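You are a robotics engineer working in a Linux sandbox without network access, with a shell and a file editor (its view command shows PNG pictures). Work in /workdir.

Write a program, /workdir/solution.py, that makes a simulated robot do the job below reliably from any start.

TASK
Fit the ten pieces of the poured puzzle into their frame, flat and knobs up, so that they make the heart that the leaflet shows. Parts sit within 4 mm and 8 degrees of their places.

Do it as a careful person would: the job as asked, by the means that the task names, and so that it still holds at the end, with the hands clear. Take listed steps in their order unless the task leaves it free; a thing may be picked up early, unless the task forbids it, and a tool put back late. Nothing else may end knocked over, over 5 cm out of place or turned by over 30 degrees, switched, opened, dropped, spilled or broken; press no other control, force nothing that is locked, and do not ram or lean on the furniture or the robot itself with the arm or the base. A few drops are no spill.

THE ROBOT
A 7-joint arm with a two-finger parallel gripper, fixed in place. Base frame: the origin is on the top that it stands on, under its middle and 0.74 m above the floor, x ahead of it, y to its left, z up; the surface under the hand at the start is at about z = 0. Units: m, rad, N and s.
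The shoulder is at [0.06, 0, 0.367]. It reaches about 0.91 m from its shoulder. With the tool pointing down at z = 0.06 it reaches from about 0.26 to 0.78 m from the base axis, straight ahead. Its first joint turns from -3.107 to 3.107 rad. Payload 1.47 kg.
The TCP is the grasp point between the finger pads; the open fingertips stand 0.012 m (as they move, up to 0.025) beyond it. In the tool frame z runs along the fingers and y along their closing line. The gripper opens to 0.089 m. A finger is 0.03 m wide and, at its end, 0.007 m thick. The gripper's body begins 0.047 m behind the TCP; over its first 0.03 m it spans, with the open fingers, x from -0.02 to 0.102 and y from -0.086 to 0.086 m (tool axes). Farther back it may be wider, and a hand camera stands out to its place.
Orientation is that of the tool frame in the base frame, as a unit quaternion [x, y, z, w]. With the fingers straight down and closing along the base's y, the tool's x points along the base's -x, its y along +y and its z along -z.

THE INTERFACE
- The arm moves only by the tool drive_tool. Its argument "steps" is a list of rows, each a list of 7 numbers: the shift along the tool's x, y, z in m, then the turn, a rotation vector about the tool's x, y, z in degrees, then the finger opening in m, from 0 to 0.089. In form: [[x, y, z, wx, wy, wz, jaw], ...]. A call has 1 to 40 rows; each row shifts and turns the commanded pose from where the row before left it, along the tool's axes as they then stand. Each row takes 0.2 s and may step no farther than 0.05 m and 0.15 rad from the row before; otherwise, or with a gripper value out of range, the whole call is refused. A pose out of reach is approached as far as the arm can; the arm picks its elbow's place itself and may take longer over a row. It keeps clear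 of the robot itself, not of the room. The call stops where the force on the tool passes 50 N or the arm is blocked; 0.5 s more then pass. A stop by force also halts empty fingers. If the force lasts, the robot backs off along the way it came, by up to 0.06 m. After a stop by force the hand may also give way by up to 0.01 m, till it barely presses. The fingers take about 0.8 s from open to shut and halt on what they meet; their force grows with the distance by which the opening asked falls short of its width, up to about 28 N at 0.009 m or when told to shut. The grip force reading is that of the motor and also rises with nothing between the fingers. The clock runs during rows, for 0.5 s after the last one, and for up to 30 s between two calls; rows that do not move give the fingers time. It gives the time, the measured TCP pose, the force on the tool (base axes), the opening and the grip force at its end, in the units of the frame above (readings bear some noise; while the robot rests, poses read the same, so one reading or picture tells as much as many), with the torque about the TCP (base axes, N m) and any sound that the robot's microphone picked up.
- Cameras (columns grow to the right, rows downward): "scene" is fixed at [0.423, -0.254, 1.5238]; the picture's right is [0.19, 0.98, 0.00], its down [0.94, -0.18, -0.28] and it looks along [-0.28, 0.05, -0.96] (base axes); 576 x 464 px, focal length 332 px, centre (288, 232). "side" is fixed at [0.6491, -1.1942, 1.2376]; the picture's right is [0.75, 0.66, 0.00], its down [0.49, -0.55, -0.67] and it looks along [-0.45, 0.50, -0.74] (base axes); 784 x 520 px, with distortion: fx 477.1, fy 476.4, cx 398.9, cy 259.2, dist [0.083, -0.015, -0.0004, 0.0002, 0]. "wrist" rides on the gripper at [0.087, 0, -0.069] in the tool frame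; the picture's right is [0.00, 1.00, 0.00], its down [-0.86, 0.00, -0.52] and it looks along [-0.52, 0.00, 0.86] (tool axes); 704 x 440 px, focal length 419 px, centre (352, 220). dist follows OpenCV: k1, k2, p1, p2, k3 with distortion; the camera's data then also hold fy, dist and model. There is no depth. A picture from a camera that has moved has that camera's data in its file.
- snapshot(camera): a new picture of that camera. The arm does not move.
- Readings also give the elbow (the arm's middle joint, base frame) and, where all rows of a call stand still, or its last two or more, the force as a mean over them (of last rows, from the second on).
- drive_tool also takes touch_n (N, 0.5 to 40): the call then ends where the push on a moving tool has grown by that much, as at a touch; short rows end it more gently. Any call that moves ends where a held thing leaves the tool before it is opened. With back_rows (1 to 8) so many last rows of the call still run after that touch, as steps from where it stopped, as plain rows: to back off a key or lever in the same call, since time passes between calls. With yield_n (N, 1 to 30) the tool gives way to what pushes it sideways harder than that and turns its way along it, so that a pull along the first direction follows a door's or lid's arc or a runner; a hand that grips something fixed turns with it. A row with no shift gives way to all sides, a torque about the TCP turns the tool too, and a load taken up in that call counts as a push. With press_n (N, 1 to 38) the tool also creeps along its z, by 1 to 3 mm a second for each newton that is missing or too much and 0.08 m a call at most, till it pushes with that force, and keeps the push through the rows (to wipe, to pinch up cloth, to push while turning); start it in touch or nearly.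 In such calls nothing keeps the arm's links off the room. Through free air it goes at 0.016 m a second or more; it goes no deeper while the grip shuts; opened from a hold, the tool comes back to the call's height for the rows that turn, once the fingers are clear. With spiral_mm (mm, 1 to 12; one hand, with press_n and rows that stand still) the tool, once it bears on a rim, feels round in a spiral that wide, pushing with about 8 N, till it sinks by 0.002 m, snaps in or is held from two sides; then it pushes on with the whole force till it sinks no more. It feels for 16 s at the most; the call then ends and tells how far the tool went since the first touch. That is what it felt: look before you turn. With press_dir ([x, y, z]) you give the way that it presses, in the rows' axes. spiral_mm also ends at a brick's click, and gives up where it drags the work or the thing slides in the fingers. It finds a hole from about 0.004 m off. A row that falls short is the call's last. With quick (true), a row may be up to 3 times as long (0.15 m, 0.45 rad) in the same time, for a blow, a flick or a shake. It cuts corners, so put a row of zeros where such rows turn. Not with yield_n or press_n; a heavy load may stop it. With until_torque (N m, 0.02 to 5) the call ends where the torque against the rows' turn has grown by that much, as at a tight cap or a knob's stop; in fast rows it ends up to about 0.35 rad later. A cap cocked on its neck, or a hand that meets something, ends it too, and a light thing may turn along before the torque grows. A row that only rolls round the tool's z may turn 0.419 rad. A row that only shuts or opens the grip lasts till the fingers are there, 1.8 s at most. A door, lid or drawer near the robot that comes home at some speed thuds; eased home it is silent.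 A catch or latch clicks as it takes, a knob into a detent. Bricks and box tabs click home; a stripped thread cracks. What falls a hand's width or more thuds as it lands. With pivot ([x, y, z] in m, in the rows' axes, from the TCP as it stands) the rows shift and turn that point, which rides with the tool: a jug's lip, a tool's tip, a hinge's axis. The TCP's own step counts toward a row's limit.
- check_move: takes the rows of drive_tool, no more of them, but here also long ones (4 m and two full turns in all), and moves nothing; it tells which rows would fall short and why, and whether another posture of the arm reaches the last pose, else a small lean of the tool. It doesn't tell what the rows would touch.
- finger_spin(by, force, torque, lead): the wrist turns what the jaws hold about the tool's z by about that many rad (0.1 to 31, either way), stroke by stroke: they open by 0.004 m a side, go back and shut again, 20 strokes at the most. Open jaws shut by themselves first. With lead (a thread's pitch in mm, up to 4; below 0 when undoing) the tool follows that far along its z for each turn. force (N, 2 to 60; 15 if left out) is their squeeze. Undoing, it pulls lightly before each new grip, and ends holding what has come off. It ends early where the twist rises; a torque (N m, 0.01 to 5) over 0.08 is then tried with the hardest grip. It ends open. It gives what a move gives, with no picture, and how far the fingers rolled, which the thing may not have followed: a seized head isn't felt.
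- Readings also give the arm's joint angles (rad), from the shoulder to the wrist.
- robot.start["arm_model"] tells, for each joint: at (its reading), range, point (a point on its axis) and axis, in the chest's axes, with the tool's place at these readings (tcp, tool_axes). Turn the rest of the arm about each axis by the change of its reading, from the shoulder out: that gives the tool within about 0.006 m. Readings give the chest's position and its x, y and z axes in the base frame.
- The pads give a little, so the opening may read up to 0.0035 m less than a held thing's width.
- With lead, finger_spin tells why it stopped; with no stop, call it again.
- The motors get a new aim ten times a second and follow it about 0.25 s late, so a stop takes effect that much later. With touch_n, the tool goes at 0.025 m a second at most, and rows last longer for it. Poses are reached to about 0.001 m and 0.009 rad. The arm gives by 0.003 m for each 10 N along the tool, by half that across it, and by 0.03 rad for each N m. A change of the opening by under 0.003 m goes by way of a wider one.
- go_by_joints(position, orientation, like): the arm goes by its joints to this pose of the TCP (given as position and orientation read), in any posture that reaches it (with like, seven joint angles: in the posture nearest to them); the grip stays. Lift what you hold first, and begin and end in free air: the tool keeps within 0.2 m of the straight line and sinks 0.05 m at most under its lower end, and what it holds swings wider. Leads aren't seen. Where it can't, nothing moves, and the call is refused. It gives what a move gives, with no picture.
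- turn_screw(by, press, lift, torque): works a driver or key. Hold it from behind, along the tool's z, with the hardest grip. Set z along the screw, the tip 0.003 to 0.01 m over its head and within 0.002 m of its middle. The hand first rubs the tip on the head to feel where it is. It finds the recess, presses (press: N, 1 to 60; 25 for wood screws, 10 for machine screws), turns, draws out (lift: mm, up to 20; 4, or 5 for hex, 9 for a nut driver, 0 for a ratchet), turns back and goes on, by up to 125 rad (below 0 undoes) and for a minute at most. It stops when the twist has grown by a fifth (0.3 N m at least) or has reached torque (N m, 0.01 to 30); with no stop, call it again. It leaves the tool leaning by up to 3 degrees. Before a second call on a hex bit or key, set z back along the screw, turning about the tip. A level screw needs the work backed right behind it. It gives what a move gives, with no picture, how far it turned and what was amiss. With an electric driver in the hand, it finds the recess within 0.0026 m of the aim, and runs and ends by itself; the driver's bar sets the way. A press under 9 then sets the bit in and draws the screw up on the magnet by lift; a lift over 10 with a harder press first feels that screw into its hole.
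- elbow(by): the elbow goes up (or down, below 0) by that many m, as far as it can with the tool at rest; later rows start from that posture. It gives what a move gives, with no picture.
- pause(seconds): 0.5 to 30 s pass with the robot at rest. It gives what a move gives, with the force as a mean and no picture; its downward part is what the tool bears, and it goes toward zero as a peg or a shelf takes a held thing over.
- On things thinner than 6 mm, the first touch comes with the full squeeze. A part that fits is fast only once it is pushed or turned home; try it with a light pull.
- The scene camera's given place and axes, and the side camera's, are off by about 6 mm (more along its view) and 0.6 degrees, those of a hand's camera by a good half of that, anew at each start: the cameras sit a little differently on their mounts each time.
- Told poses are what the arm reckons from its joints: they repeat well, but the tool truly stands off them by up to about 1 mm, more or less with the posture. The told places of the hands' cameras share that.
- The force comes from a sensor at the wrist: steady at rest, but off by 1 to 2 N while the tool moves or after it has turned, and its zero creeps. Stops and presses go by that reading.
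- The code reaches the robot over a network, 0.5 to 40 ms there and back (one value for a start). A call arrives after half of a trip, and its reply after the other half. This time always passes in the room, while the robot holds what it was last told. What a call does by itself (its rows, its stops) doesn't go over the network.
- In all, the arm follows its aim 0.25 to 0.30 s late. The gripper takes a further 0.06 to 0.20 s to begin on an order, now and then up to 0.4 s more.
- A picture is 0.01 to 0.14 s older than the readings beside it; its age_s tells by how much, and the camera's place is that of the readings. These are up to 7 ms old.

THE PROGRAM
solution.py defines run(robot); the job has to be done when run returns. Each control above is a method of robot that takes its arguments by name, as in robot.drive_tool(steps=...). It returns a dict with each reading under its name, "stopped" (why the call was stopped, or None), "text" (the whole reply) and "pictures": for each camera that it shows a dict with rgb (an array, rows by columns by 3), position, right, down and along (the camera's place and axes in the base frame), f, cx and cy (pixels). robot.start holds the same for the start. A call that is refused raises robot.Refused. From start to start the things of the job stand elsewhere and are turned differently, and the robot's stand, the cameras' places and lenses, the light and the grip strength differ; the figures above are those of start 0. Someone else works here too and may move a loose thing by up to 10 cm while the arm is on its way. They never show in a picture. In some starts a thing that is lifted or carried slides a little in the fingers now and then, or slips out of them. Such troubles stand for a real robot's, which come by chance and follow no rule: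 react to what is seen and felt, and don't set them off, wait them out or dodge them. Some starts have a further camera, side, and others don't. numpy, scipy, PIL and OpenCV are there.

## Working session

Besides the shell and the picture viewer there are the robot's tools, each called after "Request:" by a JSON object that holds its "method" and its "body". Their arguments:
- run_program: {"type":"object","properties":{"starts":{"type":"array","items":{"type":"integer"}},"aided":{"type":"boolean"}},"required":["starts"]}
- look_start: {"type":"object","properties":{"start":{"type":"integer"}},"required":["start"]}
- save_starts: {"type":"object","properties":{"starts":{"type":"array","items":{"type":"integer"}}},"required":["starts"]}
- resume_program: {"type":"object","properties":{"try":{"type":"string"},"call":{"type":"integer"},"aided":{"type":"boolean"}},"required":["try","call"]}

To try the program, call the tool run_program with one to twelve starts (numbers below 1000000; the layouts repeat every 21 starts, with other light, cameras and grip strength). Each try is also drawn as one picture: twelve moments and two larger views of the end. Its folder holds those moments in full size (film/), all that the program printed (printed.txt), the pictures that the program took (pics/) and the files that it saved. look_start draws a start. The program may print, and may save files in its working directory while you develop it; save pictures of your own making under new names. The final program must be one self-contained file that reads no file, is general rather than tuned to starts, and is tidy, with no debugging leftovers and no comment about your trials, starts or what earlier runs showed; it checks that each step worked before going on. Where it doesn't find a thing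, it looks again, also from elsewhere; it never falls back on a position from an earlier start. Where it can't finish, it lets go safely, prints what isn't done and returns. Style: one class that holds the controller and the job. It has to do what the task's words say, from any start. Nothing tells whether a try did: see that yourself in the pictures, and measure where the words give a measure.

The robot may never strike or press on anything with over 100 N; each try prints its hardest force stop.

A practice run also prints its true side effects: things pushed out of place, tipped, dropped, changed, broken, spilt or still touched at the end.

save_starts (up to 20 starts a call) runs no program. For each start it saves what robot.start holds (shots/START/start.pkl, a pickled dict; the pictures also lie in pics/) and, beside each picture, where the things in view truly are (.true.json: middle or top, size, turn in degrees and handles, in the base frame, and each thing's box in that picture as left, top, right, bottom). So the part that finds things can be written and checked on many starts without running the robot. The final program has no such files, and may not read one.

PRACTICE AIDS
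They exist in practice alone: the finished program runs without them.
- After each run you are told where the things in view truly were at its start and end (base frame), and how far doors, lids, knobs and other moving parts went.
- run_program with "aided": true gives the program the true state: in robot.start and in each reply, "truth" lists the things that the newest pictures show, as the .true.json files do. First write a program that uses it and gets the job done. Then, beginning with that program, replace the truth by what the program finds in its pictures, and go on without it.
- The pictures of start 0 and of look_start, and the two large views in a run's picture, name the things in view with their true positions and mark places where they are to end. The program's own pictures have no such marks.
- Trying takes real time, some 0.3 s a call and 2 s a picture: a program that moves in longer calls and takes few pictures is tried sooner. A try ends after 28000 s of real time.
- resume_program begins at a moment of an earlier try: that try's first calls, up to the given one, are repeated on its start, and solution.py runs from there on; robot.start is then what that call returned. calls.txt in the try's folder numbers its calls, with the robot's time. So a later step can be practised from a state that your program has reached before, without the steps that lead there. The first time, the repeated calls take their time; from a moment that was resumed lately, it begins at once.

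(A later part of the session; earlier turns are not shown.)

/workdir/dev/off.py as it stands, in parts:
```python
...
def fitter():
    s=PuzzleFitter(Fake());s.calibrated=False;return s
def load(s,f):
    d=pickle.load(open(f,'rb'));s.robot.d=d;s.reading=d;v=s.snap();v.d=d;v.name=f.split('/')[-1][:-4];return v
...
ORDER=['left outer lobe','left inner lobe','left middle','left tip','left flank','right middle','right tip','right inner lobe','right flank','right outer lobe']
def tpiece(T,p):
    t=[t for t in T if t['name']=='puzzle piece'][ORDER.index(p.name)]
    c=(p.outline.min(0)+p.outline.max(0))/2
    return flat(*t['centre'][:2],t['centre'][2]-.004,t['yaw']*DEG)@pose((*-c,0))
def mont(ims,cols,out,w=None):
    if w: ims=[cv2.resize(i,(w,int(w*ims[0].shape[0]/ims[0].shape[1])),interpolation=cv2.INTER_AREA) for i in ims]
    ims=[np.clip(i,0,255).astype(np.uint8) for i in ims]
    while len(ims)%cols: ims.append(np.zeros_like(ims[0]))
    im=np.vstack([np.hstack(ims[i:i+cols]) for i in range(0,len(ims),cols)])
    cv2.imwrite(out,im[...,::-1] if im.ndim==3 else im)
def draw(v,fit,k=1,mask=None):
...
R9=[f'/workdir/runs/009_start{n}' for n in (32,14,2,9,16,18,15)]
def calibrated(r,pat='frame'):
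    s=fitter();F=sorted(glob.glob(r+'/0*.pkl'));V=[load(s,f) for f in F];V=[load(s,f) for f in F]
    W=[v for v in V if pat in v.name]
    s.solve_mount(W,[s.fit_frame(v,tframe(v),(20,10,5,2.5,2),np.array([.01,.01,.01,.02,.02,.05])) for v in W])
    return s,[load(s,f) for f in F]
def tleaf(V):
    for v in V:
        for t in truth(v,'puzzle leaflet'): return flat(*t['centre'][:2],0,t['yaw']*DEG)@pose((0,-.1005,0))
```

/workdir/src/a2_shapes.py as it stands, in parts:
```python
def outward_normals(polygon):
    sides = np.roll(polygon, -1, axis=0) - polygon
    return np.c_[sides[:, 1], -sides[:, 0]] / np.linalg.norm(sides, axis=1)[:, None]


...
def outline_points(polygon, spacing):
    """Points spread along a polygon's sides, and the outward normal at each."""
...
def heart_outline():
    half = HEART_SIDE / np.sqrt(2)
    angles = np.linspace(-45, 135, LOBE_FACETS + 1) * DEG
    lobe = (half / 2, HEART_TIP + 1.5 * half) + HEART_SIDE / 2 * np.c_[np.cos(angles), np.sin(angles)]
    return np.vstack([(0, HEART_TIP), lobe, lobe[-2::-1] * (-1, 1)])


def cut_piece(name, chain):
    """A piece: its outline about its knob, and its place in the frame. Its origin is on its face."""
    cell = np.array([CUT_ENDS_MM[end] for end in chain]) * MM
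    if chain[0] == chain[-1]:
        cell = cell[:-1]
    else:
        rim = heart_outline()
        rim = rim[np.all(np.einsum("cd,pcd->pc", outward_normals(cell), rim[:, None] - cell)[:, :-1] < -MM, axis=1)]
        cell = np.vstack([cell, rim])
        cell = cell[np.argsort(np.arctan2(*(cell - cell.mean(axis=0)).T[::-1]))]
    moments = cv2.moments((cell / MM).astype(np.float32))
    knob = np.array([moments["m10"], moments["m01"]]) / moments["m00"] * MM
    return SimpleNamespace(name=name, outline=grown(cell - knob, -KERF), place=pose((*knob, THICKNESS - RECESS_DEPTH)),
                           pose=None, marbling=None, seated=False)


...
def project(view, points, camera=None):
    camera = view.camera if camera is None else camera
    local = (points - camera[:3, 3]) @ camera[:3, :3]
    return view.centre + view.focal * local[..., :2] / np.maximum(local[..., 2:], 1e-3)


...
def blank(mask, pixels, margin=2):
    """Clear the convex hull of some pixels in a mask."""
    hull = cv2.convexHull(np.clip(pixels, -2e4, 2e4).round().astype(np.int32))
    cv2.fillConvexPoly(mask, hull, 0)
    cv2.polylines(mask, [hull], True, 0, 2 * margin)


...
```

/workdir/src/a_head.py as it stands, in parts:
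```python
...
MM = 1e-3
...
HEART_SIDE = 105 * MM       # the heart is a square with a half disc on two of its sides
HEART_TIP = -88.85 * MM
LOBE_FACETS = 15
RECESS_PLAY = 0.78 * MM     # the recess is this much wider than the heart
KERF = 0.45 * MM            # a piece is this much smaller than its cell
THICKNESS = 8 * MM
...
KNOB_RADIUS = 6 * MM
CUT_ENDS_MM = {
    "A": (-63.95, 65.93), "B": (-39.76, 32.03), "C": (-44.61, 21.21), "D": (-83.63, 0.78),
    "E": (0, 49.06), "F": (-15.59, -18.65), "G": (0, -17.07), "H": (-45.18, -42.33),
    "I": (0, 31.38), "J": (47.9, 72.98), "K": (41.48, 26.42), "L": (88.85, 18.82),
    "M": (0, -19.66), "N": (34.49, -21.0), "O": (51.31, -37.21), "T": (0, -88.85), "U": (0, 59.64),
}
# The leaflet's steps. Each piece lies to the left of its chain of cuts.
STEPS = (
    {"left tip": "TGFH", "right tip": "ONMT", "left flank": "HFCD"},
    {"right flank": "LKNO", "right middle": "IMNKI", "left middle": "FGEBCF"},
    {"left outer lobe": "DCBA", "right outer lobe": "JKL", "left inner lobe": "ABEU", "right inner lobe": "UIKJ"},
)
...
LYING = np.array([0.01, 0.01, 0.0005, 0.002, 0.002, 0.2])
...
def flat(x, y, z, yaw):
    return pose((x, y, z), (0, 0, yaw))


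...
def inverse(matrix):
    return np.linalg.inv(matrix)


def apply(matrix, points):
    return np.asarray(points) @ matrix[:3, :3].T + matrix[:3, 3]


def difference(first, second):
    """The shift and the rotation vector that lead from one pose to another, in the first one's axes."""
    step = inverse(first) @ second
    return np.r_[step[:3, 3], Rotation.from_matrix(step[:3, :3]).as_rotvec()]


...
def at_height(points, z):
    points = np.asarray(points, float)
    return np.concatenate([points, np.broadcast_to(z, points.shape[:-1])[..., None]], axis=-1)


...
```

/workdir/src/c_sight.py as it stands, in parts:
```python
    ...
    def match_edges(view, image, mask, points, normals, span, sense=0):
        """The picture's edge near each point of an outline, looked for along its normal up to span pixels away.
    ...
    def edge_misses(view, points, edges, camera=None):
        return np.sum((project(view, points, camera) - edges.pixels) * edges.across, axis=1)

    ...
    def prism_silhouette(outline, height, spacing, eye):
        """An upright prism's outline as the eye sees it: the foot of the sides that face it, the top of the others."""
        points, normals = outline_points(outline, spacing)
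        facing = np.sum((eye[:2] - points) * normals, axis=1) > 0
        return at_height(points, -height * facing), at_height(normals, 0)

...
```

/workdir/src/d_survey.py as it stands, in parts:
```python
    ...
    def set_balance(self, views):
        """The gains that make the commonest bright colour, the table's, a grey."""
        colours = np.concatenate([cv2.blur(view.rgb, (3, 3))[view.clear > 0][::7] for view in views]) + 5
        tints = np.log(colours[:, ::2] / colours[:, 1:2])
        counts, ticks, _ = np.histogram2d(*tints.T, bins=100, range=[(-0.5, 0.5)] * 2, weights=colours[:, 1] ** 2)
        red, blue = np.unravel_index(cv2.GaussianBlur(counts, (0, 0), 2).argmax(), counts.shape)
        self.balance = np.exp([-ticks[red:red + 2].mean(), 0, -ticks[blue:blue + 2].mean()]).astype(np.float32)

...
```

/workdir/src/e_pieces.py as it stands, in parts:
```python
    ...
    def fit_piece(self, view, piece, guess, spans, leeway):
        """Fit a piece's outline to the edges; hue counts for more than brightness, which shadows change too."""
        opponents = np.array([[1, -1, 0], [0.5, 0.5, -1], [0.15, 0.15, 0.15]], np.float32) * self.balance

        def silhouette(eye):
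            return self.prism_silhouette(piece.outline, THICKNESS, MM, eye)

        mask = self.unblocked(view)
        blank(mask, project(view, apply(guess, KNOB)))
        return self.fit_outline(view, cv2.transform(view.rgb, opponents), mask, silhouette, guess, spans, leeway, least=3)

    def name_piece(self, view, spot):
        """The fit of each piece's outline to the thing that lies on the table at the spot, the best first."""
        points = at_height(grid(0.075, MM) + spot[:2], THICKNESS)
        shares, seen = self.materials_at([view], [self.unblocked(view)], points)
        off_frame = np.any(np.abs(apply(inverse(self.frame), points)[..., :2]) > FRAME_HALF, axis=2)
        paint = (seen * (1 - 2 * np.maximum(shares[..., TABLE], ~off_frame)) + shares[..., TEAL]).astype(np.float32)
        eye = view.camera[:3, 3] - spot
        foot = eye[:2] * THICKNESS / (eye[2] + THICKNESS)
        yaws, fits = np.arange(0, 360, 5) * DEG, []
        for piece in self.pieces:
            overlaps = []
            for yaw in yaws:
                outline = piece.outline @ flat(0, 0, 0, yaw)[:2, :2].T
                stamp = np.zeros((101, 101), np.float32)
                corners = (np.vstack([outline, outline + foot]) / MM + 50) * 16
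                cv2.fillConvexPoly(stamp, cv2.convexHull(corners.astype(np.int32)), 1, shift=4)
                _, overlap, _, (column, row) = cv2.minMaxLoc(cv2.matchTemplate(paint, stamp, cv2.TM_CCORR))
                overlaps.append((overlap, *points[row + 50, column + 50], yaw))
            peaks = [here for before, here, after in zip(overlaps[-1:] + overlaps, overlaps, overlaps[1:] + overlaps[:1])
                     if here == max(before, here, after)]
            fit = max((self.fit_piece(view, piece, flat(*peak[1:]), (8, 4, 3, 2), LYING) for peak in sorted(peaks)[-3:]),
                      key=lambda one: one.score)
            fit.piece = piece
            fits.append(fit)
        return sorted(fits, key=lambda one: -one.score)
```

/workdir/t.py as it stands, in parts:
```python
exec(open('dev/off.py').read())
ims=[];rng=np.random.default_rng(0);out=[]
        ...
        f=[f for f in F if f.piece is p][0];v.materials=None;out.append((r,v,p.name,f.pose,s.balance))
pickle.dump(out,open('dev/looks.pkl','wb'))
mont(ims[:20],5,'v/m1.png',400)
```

View /workdir/v/m1.png

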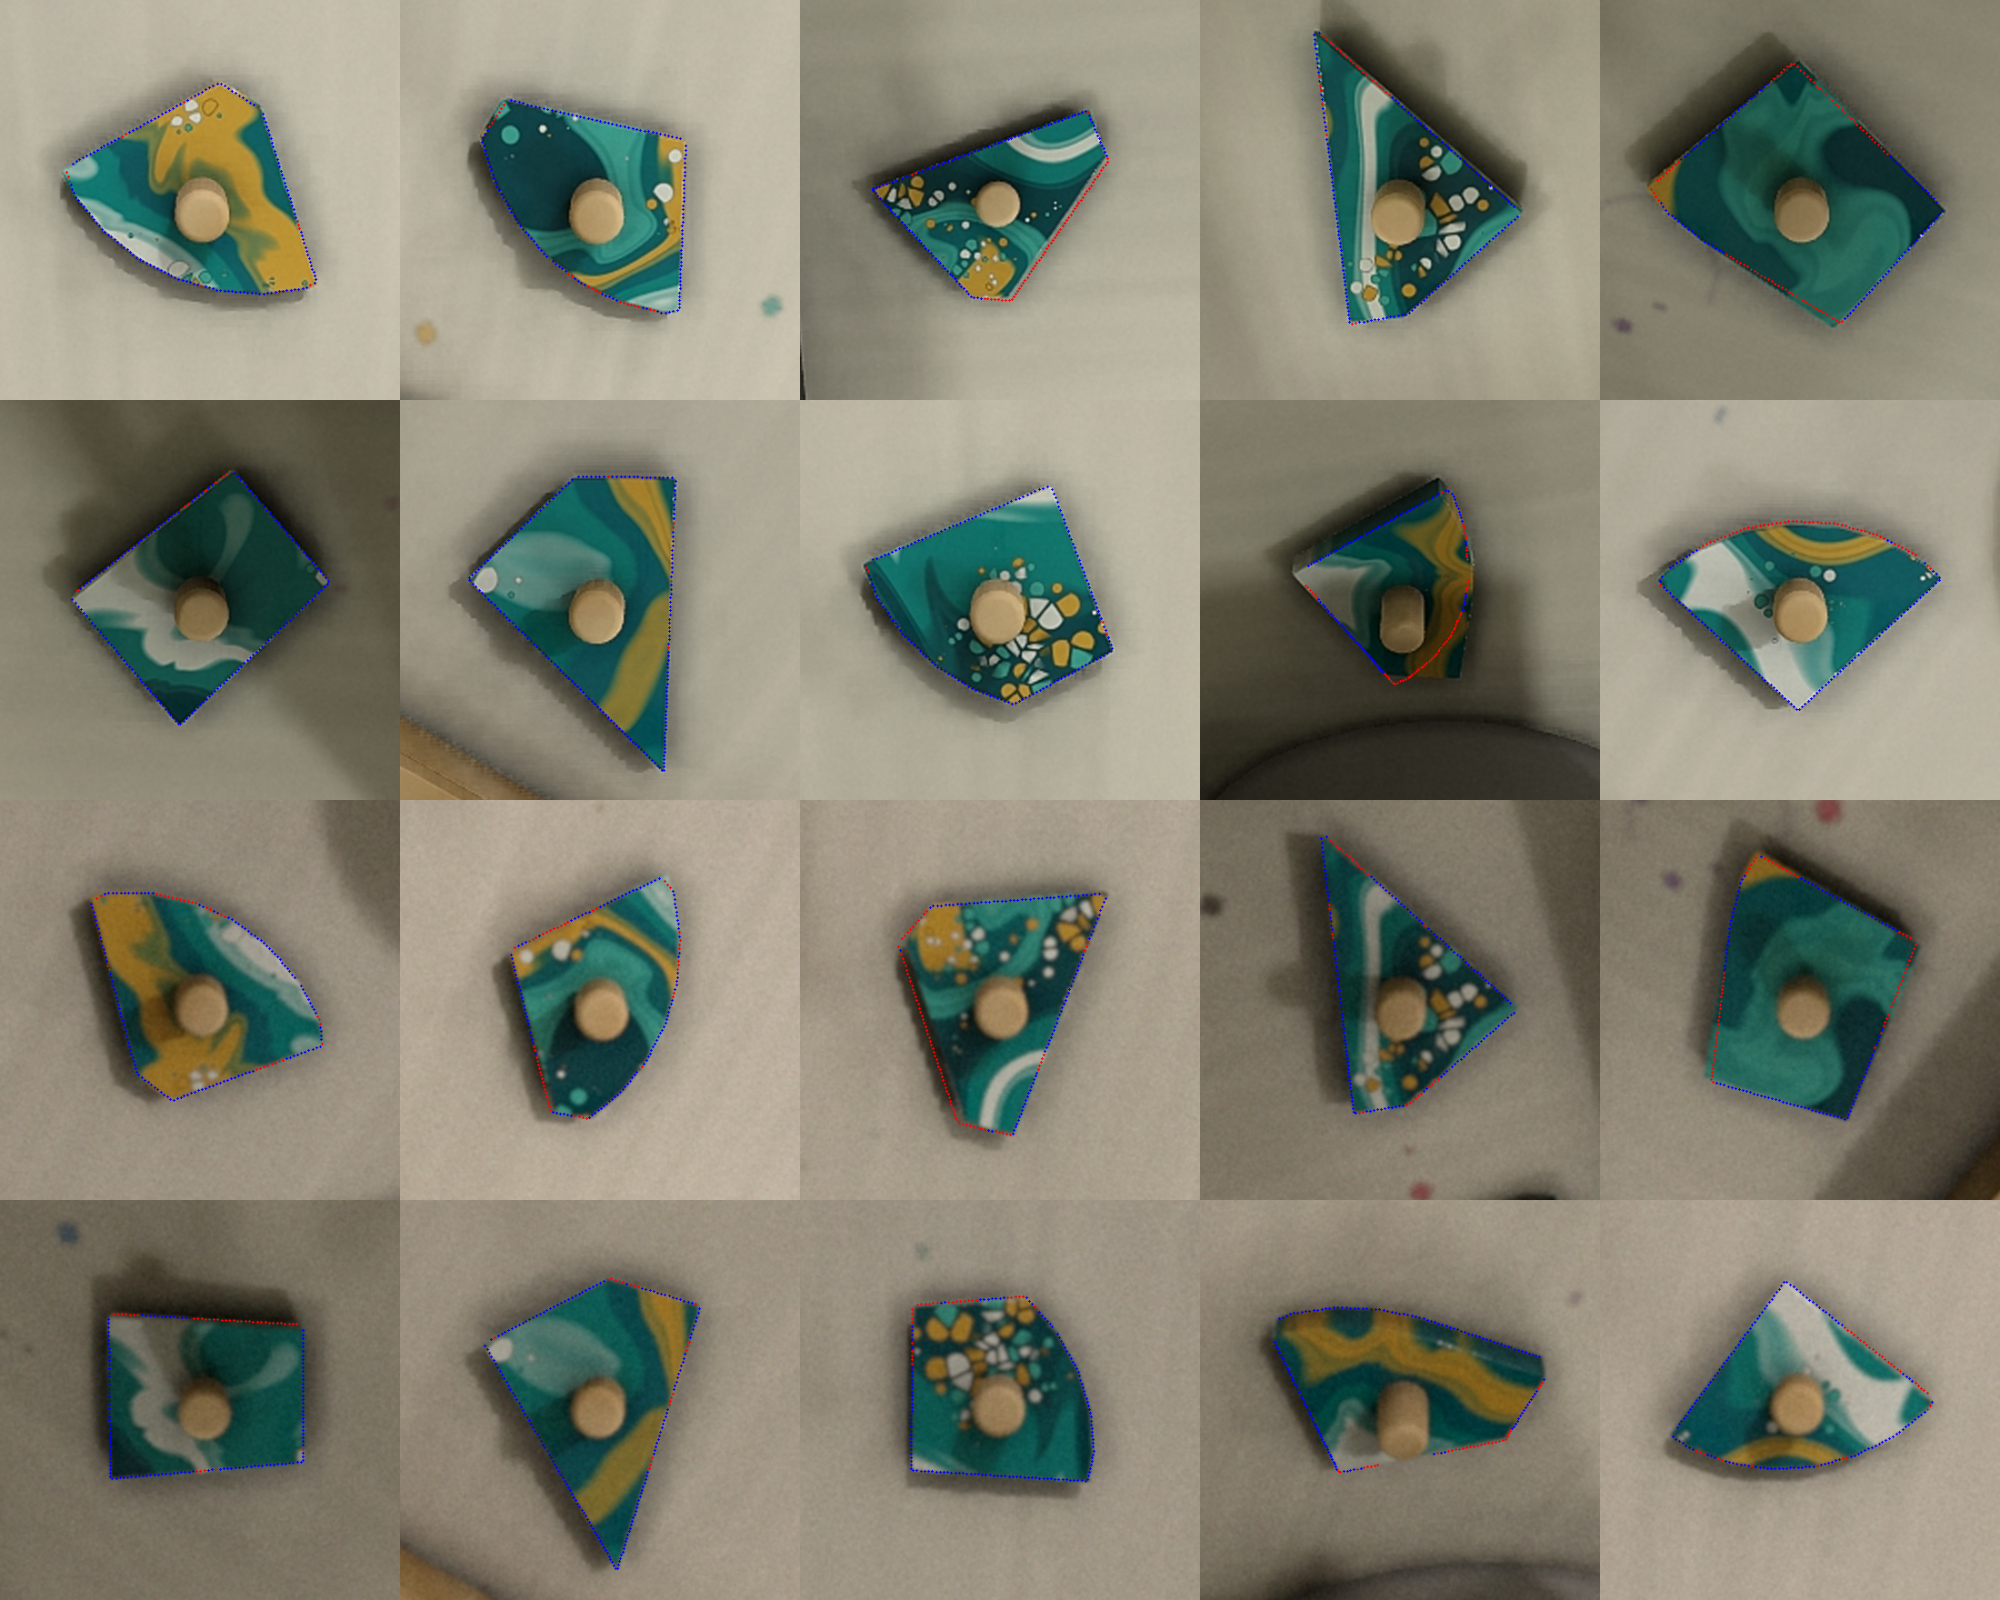

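```bash
cd /workdir && cat > dev/ba3.py <<'E'
exec(open('dev/off.py').read())
from scipy.sparse import lil_matrix
looks=pickle.load(open('dev/looks.pkl','rb'))
s=fitter()
chains={n:c for st in STEPS for n,c in st.items()}
names=list(CUT_ENDS_MM);C0=dict(CUT_ENDS_MM);C0.update(B=(-40,32.5),C=(-42.75,22),F=(-15,-17.25))
V0=np.array([C0[n] for n in names],float)
P0={p.name:p for p in s.pieces}
def model(name,V,kerf,outer):
    c=chains[name];P=[];N=[];I=[]
    for a,b in zip(c,c[1:]):
        ia,ib=names.index(a),names.index(b);L0=np.linalg.norm(V0[ia]-V0[ib]);f=np.arange(2.5 if a!='T' else 5,L0-(2.5 if b!='T' else 5),1)/L0
        d=V[ib]-V[ia];t=d/np.linalg.norm(d);n=np.array([t[1],-t[0]])
        P.append(V[ia]+f[:,None]*d-kerf*n);N.append(np.tile(n,(len(f),1)));I+=[a+b]*len(f)
    if c[0]!=c[-1]:
        p,n=RIM[name];P.append(p-outer*n);N.append(n);I+=['arc' if y>-14.6 else 'str' for y in p[:,1]]
    return np.vstack(P)*MM-P0[name].place[:2,3],np.vstack(N),np.array(I)
RIM={}
for name,c in chains.items():
    cell=np.array([V0[names.index(e)] for e in c]);p,n=outline_points(heart_outline()/MM,1)
    if c[0]!=c[-1]:
        k=np.all(np.einsum("cd,pcd->pc",outward_normals(cell),p[:,None]-cell)[:,:-1]<-2.5,axis=1);RIM[name]=p[k],n[k]
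T0=[tpiece(v.d['truth'],P0[n]) for r,v,n,_,b in looks]
IM=[cv2.transform(v.rgb,np.array([[1,-1,0],[.5,.5,-1],[.1,.1,.1]],np.float32)*b) for r,v,n,_,b in looks]
nv=2*len(names);x=np.r_[V0.ravel(),.45,.8,np.zeros(4*len(looks))]
def un(x):
    V=x[:nv].reshape(-1,2);return {n:model(n,V,x[nv],x[nv+1]) for n in chains},[T@flat(*(q[:3]*MM),q[3]*.03) for T,q in zip(T0,x[nv+2:].reshape(-1,4))]
for span in (6,4,2.5,2,2):
    M,T=un(x);E=[]
    for (r,v,n,_,b),t,im in zip(looks,T,IM):
        P,N,I=M[n];eye=apply(inverse(t),v.camera[:3,3]);lean=np.sum((eye[:2]-P)*N,1)/eye[2];z=-THICKNESS*(lean>0)
        m=v.clear.copy();blank(m,project(v,apply(t,KNOB)))
        e=s.match_edges(v,im,m,apply(t,at_height(P,z)),at_height(N,0)@t[:3,:3].T,span);e.z=z;e.w=(e.strength>6)*np.where(lean>0,.5,1);E.append(e)
    def res(x):
        M,T=un(x);o=[s.edge_misses(l[1],apply(t,at_height(M[l[2]][0],e.z)),e)*e.w for l,t,e in zip(looks,T,E)]
        V=x[:nv].reshape(-1,2)
        return np.concatenate(o+[x[nv+4::4]*3,(V-V0).ravel()*.05,[V[names.index(k),0]*20 for k in 'TUEGIM']])
    S=lil_matrix((len(res(x)),len(x)));S[:,:nv+2]=1;i=0
    for k,e in enumerate(E): S[i:i+len(e.z),nv+2+4*k:nv+6+4*k]=1;i+=len(e.z)
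    for k in range(len(E)): S[i+k,nv+4+4*k]=1
    from scipy.optimize._numdiff import approx_derivative
    for it in range(4):
        r_=res(x);J=approx_derivative(res,x,sparsity=S,method='2-point',abs_step=1e-4);w=1/(1+(r_/max(.4,span/5))**2);w[i:]=1
        x=x-np.linalg.solve((J.T@J.multiply(w[:,None])).toarray(),J.T@(w*r_))
    print(span,np.median(np.abs(r_[:i])),x[nv:nv+2],x[nv+4::4].mean(),x[nv+4::4].std())
print({n:tuple(v.round(2).tolist()) for n,v in zip(names,x[:nv].reshape(-1,2))})
print(x[nv+4::4].reshape(7,10))
r_=res(x);i=0;D={}
for l,e in zip(looks,E):
    I=M[l[2]][2]
    for k in set(I): D.setdefault((l[2],str(k)),[]).extend(r_[i:i+len(I)][(I==k)&(e.w==1)])
    i+=len(I)
print({k[1]+':'+str(ORDER.index(k[0])):round(float(np.median(v)),2) for k,v in D.items() if len(v)})
np.save('dev/x3.npy',x)
E
time python3 dev/ba3.py
```

```text
6 0.21875560454830836 [0.61 0.9 ] -0.02294067265735954 0.2905327737687261
4 0.18700782196229532 [0.65 0.76] -0.002120335542448857 0.24995143673450212
2.5 0.18553525994643952 [0.64 0.73] -0.0026438459712419078 0.22297473466176887
2 0.17643976655639892 [0.66 0.68] -0.003113918532808154 0.18215555522758514
2 0.171718822071257 [0.72 0.56] -0.004160775699142779 0.1902787118621419
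{'A': (-70.51, 75.41), 'B': (-39.71, 32.36), 'C': (-43.53, 21.91), 'D': (-73.74, 6.27), 'E': (-0.01, 49.66), 'F': (-14.43, -18.15), 'G': (-0.03, -17.77), 'H': (-53.96, -49.79), 'I': (0.02, 31.9), 'J': (49.86, 82.78), 'K': (41.57, 26.69), 'L': (80.69, 20.36), 'M': (-0.06, -19.44), 'N': (34.82, -21.16), 'O': (51.89, -37.86), 'T': (-0.01, -94.01), 'U': (0.0, 58.2)}
[[-0.01  0.12  0.35 -0.07  0.24  0.27  0.38  0.31  0.03 -0.18]
 [ 0.02 -0.01 -0.25 -0.15 -0.13  0.11 -0.11 -0.1  -0.4  -0.  ]
 [-0.15 -0.18  0.21  0.4  -0.17  0.15  0.15 -0.24  0.09  0.03]
 [ 0.08  0.11 -0.21 -0.31 -0.15  0.18 -0.04  0.44 -0.03 -0.17]
 [ 0.11 -0.03 -0.01  0.07 -0.11  0.09 -0.04 -0.18 -0.35 -0.12]
 [-0.1  -0.05 -0.23  0.22  0.07  0.12  0.09 -0.04 -0.14  0.12]
 [-0.2  -0.19 -0.25 -0.32 -0.16  0.05  0.21 -0.04  0.35  0.17]]
{'CB:0': -0.06, 'arc:0': 0.02, 'DC:0': 0.0, 'BA:0': 0.0, 'BE:1': -0.04, 'arc:1': 0.03, 'AB:1': -0.04, 'BC:2': 0.09, 'GE:2': 0.01, 'FG:2': 0.03, 'CF:2': 0.02, 'EB:2': -0.03, 'str:3': -0.14, 'FH:3': 0.02, 'TG:3': 0.03, 'GF:3': 0.28, 'CD:4': 0.0, 'HF:4': 0.01, 'arc:4': -0.07, 'FC:4': 0.02, 'str:4': 0.02, 'KI:5': -0.15, 'MN:5': -0.21, 'NK:5': -0.3, 'IM:5': -0.03, 'str:6': -0.03, 'NM:6': -0.11, 'MT:6': -0.04, 'ON:6': -0.02, 'IK:7': -0.03, 'KJ:7': 0.04, 'arc:7': -0.05, 'UI:7': 0.0, 'KN:8': -0.01, 'LK:8': 0.02, 'NO:8': 0.06, 'arc:8': -0.07, 'str:8': -0.03, 'arc:9': -0.05, 'JK:9': 0.04, 'KL:9': 0.05}
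real	0m8.885s
user	0m8.443s
sys	0m0.557s
```

```bash
cd /workdir && sed -i 's/HEART_TIP = -88.85/HEART_TIP = -89.05/; s/RECESS_PLAY = 0.78 \* MM /RECESS_PLAY = 0.6 * MM  /; s/KERF = 0.45 \* MM /KERF = 0.6 * MM  /' src/a_head.py && python3 - <<'E'
s=open('dev/ba3.py').read()
s=s.replace("[V[names.index(k),0]*20 for k in 'TUEGIM']])","[V[names.index(k),0]*50 for k in 'TUEGIM'],[rimd(V[names.index(k)])*50 for k in 'ADHJLOTU'],[(x[nv]-x[nv+1])*TIE]])")
s=s.replace("nv=2*len","""TIE=float(sys.argv[1])
HO=heart_outline()/MM
def rimd(p):
    a=HO;d=np.roll(HO,-1,0)-a;t=np.clip(((p-a)*d).sum(1)/(d*d).sum(1),0,1);i=np.linalg.norm(a+d*t[:,None]-p,axis=1).argmin();return (p-a[i])@outward_normals(HO)[i]
nv=2*len""")
open('dev/ba3.py','w').write(s)
E
python3 dev/ba3.py 0 | grep -v '^ \?\[';python3 dev/ba3.py 500
```

```text
6 0.22393761988435504 [0.69 0.73] -0.004138806111868011 0.3079697002185761
4 0.2060521848339252 [0.69 0.69] -0.004015846213398471 0.2731244118318411
2.5 0.18992471838570504 [0.71 0.61] -0.004868616765205311 0.22603079458386022
2 0.18040322273552445 [0.72 0.58] -0.004277837282605289 0.19710853638294584
2 0.17918759312398774 [0.72 0.57] -0.004262962302488037 0.19697667553115886
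{'A': (-64.56, 66.76), 'B': (-39.72, 32.16), 'C': (-43.51, 21.71), 'D': (-84.52, 0.33), 'E': (0.0, 49.49), 'F': (-14.39, -18.35), 'G': (-0.01, -17.94), 'H': (-45.65, -43.4), 'I': (0.0, 31.65), 'J': (48.43, 73.39), 'K': (41.53, 26.47), 'L': (89.22, 18.82), 'M': (-0.01, -19.62), 'N': (34.84, -21.35), 'O': (51.46, -37.59), 'T': (0.0, -89.05), 'U': (0.0, 59.45)}
{'arc:0': 0.02, 'CB:0': -0.02, 'BA:0': -0.0, 'DC:0': 0.01, 'arc:1': 0.03, 'AB:1': -0.05, 'EU:1': -0.41, 'BE:1': -0.04, 'GE:2': 0.02, 'EB:2': -0.03, 'BC:2': 0.12, 'CF:2': 0.02, 'FG:2': 0.05, 'TG:3': 0.03, 'FH:3': 0.0, 'GF:3': 0.39, 'str:3': -0.14, 'arc:4': -0.06, 'HF:4': 0.0, 'FC:4': 0.04, 'str:4': 0.03, 'CD:4': -0.02, 'NK:5': -0.32, 'IM:5': -0.02, 'MN:5': -0.24, 'KI:5': -0.19, 'str:6': -0.03, 'NM:6': -0.12, 'MT:6': -0.04, 'ON:6': 0.01, 'arc:7': -0.07, 'KJ:7': 0.01, 'UI:7': 0.07, 'IK:7': -0.04, 'arc:8': -0.05, 'NO:8': 0.1, 'str:8': -0.05, 'LK:8': 0.02, 'KN:8': -0.01, 'arc:9': -0.08, 'JK:9': 0.05, 'KL:9': 0.04}
6 0.22320402871097256 [0.71 0.71] -0.0042477597086863815 0.30753074845423256
4 0.20625039141904816 [0.69 0.69] -0.003982433405978773 0.27303285711853137
2.5 0.1906411406750309 [0.68 0.68] -0.004699674469532809 0.22693895548268805
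2 0.1806845146814227 [0.67 0.67] -0.0040976750245547465 0.19841238123146931
2 0.179098581560093 [0.67 0.67] -0.004105591622880102 0.19818619037667765
{'A': (-64.56, 66.76), 'B': (-39.69, 32.11), 'C': (-43.42, 21.7), 'D': (-84.49, 0.28), 'E': (-0.0, 49.4), 'F': (-14.34, -18.3), 'G': (-0.01, -17.93), 'H': (-45.66, -43.39), 'I': (0.0, 31.57), 'J': (48.39, 73.4), 'K': (41.47, 26.44), 'L': (89.22, 18.79), 'M': (-0.01, -19.58), 'N': (34.76, -21.31), 'O': (51.45, -37.6), 'T': (0.0, -89.05), 'U': (0.0, 59.45)}
[[-0.01  0.12  0.34 -0.05  0.26  0.28  0.42  0.25  0.03 -0.22]
 [ 0.02 -0.02 -0.26 -0.13 -0.14  0.13 -0.11 -0.08 -0.47  0.01]
 [-0.16 -0.16  0.18  0.41 -0.17  0.18  0.17 -0.28  0.09 -0.  ]
 [ 0.1   0.08 -0.23 -0.31 -0.17  0.22 -0.04  0.45 -0.05 -0.2 ]
 [ 0.12 -0.03 -0.03  0.07 -0.14  0.11 -0.02 -0.19 -0.35 -0.11]
 [-0.1  -0.03 -0.24  0.22  0.09  0.13  0.1  -0.05 -0.15  0.11]
 [-0.2  -0.16 -0.27 -0.31 -0.13  0.07  0.24 -0.07  0.37  0.19]]
{'BA:0': -0.01, 'arc:0': 0.01, 'CB:0': -0.01, 'DC:0': 0.02, 'arc:1': 0.03, 'EU:1': -0.32, 'AB:1': -0.06, 'BE:1': -0.02, 'BC:2': 0.14, 'GE:2': 0.02, 'EB:2': -0.02, 'CF:2': 0.02, 'FG:2': 0.06, 'GF:3': 0.31, 'FH:3': -0.01, 'TG:3': 0.03, 'str:3': -0.12, 'CD:4': -0.02, 'FC:4': 0.04, 'HF:4': 0.0, 'arc:4': -0.06, 'str:4': 0.03, 'MN:5': -0.26, 'IM:5': -0.03, 'KI:5': -0.2, 'NK:5': -0.29, 'MT:6': -0.05, 'NM:6': -0.13, 'ON:6': 0.01, 'str:6': -0.04, 'IK:7': -0.06, 'arc:7': -0.09, 'UI:7': 0.1, 'KJ:7': 0.01, 'NO:8': 0.12, 'KN:8': -0.0, 'LK:8': 0.03, 'arc:8': -0.05, 'str:8': -0.04, 'JK:9': 0.05, 'arc:9': -0.06, 'KL:9': 0.04}
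```

```bash
cd /workdir && python3 - <<'E'
s=open('src/a_head.py').read()
a=s.index('CUT_ENDS_MM = {');b=s.index('}',a)
s=s[:a]+'''CUT_ENDS_MM = {
    "A": (-64.56, 66.76), "B": (-39.69, 32.11), "C": (-43.42, 21.7), "D": (-84.49, 0.28),
    "E": (0, 49.4), "F": (-14.34, -18.3), "G": (0, -17.93), "H": (-45.66, -43.39),
    "I": (0, 31.57), "J": (48.39, 73.4), "K": (41.47, 26.44), "L": (89.22, 18.79),
    "M": (0, -19.58), "N": (34.76, -21.31), "O": (51.45, -37.6), "T": (0, -89.05), "U": (0, 59.44),
'''+s[b:]
s=s.replace('KERF = 0.6 * MM  ','KERF = 0.65 * MM ')
open('src/a_head.py','w').write(s)
s=open('src/e_pieces.py').read()
s=s.replace('''            fit = max((self.fit_piece(view, piece, flat(*peak[1:]), (8, 4, 3, 2), LYING) for peak in sorted(peaks)[-3:]),
                      key=lambda one: one.score)
            fit.piece = piece
            fits.append(fit)
        return sorted(fits, key=lambda one: -one.score)
''','''            guesses += [(overlap, piece, flat(*place)) for overlap, *place in peaks]
        guesses.sort(key=lambda guess: -guess[0])
        fits = []
        for overlap, piece, guess in guesses[:12]:
            fit = self.fit_piece(view, piece, guess, (8, 4, 3, 2), LYING)
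            fits.append(SimpleNamespace(piece=piece, pose=fit.pose, score=fit.score + 2 * (overlap / guesses[0][0] - 1), edges=fit.edges, raw=fit.score, ov=overlap / guesses[0][0]))
        return sorted(fits, key=lambda one: -one.score)
''').replace("yaws, fits = np","yaws, guesses = np")
s=s.replace('''            return self.prism_silhouette(piece.outline, THICKNESS, MM, eye)
''','''            return self.prism_silhouette(piece.outline, THICKNESS, MM, eye)
''').replace("[0.15, 0.15, 0.15]","[0.1, 0.1, 0.1]").replace("least=3","least=2")
open('src/e_pieces.py','w').write(s)
E
cat > t.py <<'E'
exec(open('dev/off.py').read())
ims=[];rng=np.random.default_rng(0);out=[]
for r in R9:
    s,V=calibrated(r);s.set_balance(V[:10]);s.leaflet=tleaf(V)
    for v in V:
        if '_p' not in v.name: continue
        p=[p for p in s.pieces if p.name==ORDER[int(v.name[-1])]][0];T=tpiece(v.d['truth'],p)
        t=time.time();F=s.name_piece(v,T[:3,3]+[*rng.uniform(-.012,.012,2),0])
        d=difference(T,F[0].pose)*1e3;out.append(np.r_[d,F[0].score,F[0].score-F[1].score])
        if F[0].piece is not p or F[0].score<.8 or F[0].score-F[1].score<.3:
            print(r[-2:],v.name,F[0].piece is p,np.array([(f.score,f.raw,f.ov) for f in F[:2]]).ravel(),d,round(time.time()-t,1))
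            u=project(v,T[:3,3]).astype(int);im=np.pad(draw(v,F[0],2),((220,220),(220,220),(0,0)));ims.append(im[2*u[1]:2*u[1]+440,2*u[0]:2*u[0]+440])
out=np.array(out);print(out.mean(0),out.std(0),np.abs(out).max(0))
mont(ims[:15],5,'v/m1.png',400)
E
python3 t.py
```

```text
32 022_p8 True [0.51 0.51 1.   0.36 0.67 0.84] [-0.22 -4.64 -0.03 -0.07  0.05  4.73] 1.1
14 015_p1 True [0.9  0.9  1.   0.67 0.73 0.97] [  0.56  -0.37  -0.18   0.01   0.09 -18.02] 0.9
14 017_p3 True [0.86 0.86 1.   0.56 0.63 0.97] [ 0.35  0.62 -0.37 -0.   -0.09  0.59] 1.0
14 019_p5 True [0.78 0.78 1.   0.45 0.47 0.99] [-0.06 -0.67  0.36 -0.13 -0.02  4.38] 0.9
t2 014_p0 True [0.86 0.86 1.   0.66 0.72 0.97] [-0.02  0.27 -0.5  -0.04  0.01 17.53] 1.2
t2 023_p9 True [0.9  0.9  1.   0.62 0.67 0.98] [-1.16  0.9  -0.16 -0.02  0.06  8.59] 1.0
t9 015_p1 True [0.91 0.91 1.   0.64 0.69 0.97] [-0.8  -0.71 -0.11  0.04  0.1  -7.4 ] 1.2
16 017_p3 True [0.83 0.84 1.   0.61 0.61 1.  ] [ 0.41  0.05 -0.23 -0.06 -0.01 -3.8 ] 0.9
16 023_p9 True [0.79 0.79 1.   0.52 0.6  0.96] [-0.46 -0.49 -0.39 -0.04  0.07 -2.51] 1.2
18 019_p5 True [0.77 0.77 1.   0.26 0.3  0.98] [ 0.74  0.05  0.32 -0.06 -0.01 20.57] 1.0
15 023_p9 True [0.97 0.97 1.   0.67 0.69 0.99] [ 0.32 -0.17  0.1  -0.02 -0.05 10.11] 0.9
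[-0.19  0.14 -0.26  0.01 -0.01  1.51  0.92  0.45] [0.59 0.94 0.36 0.08 0.11 8.28 0.07 0.15] [ 1.31  4.64  0.96  0.21  0.58 20.57  0.99  0.77]
```

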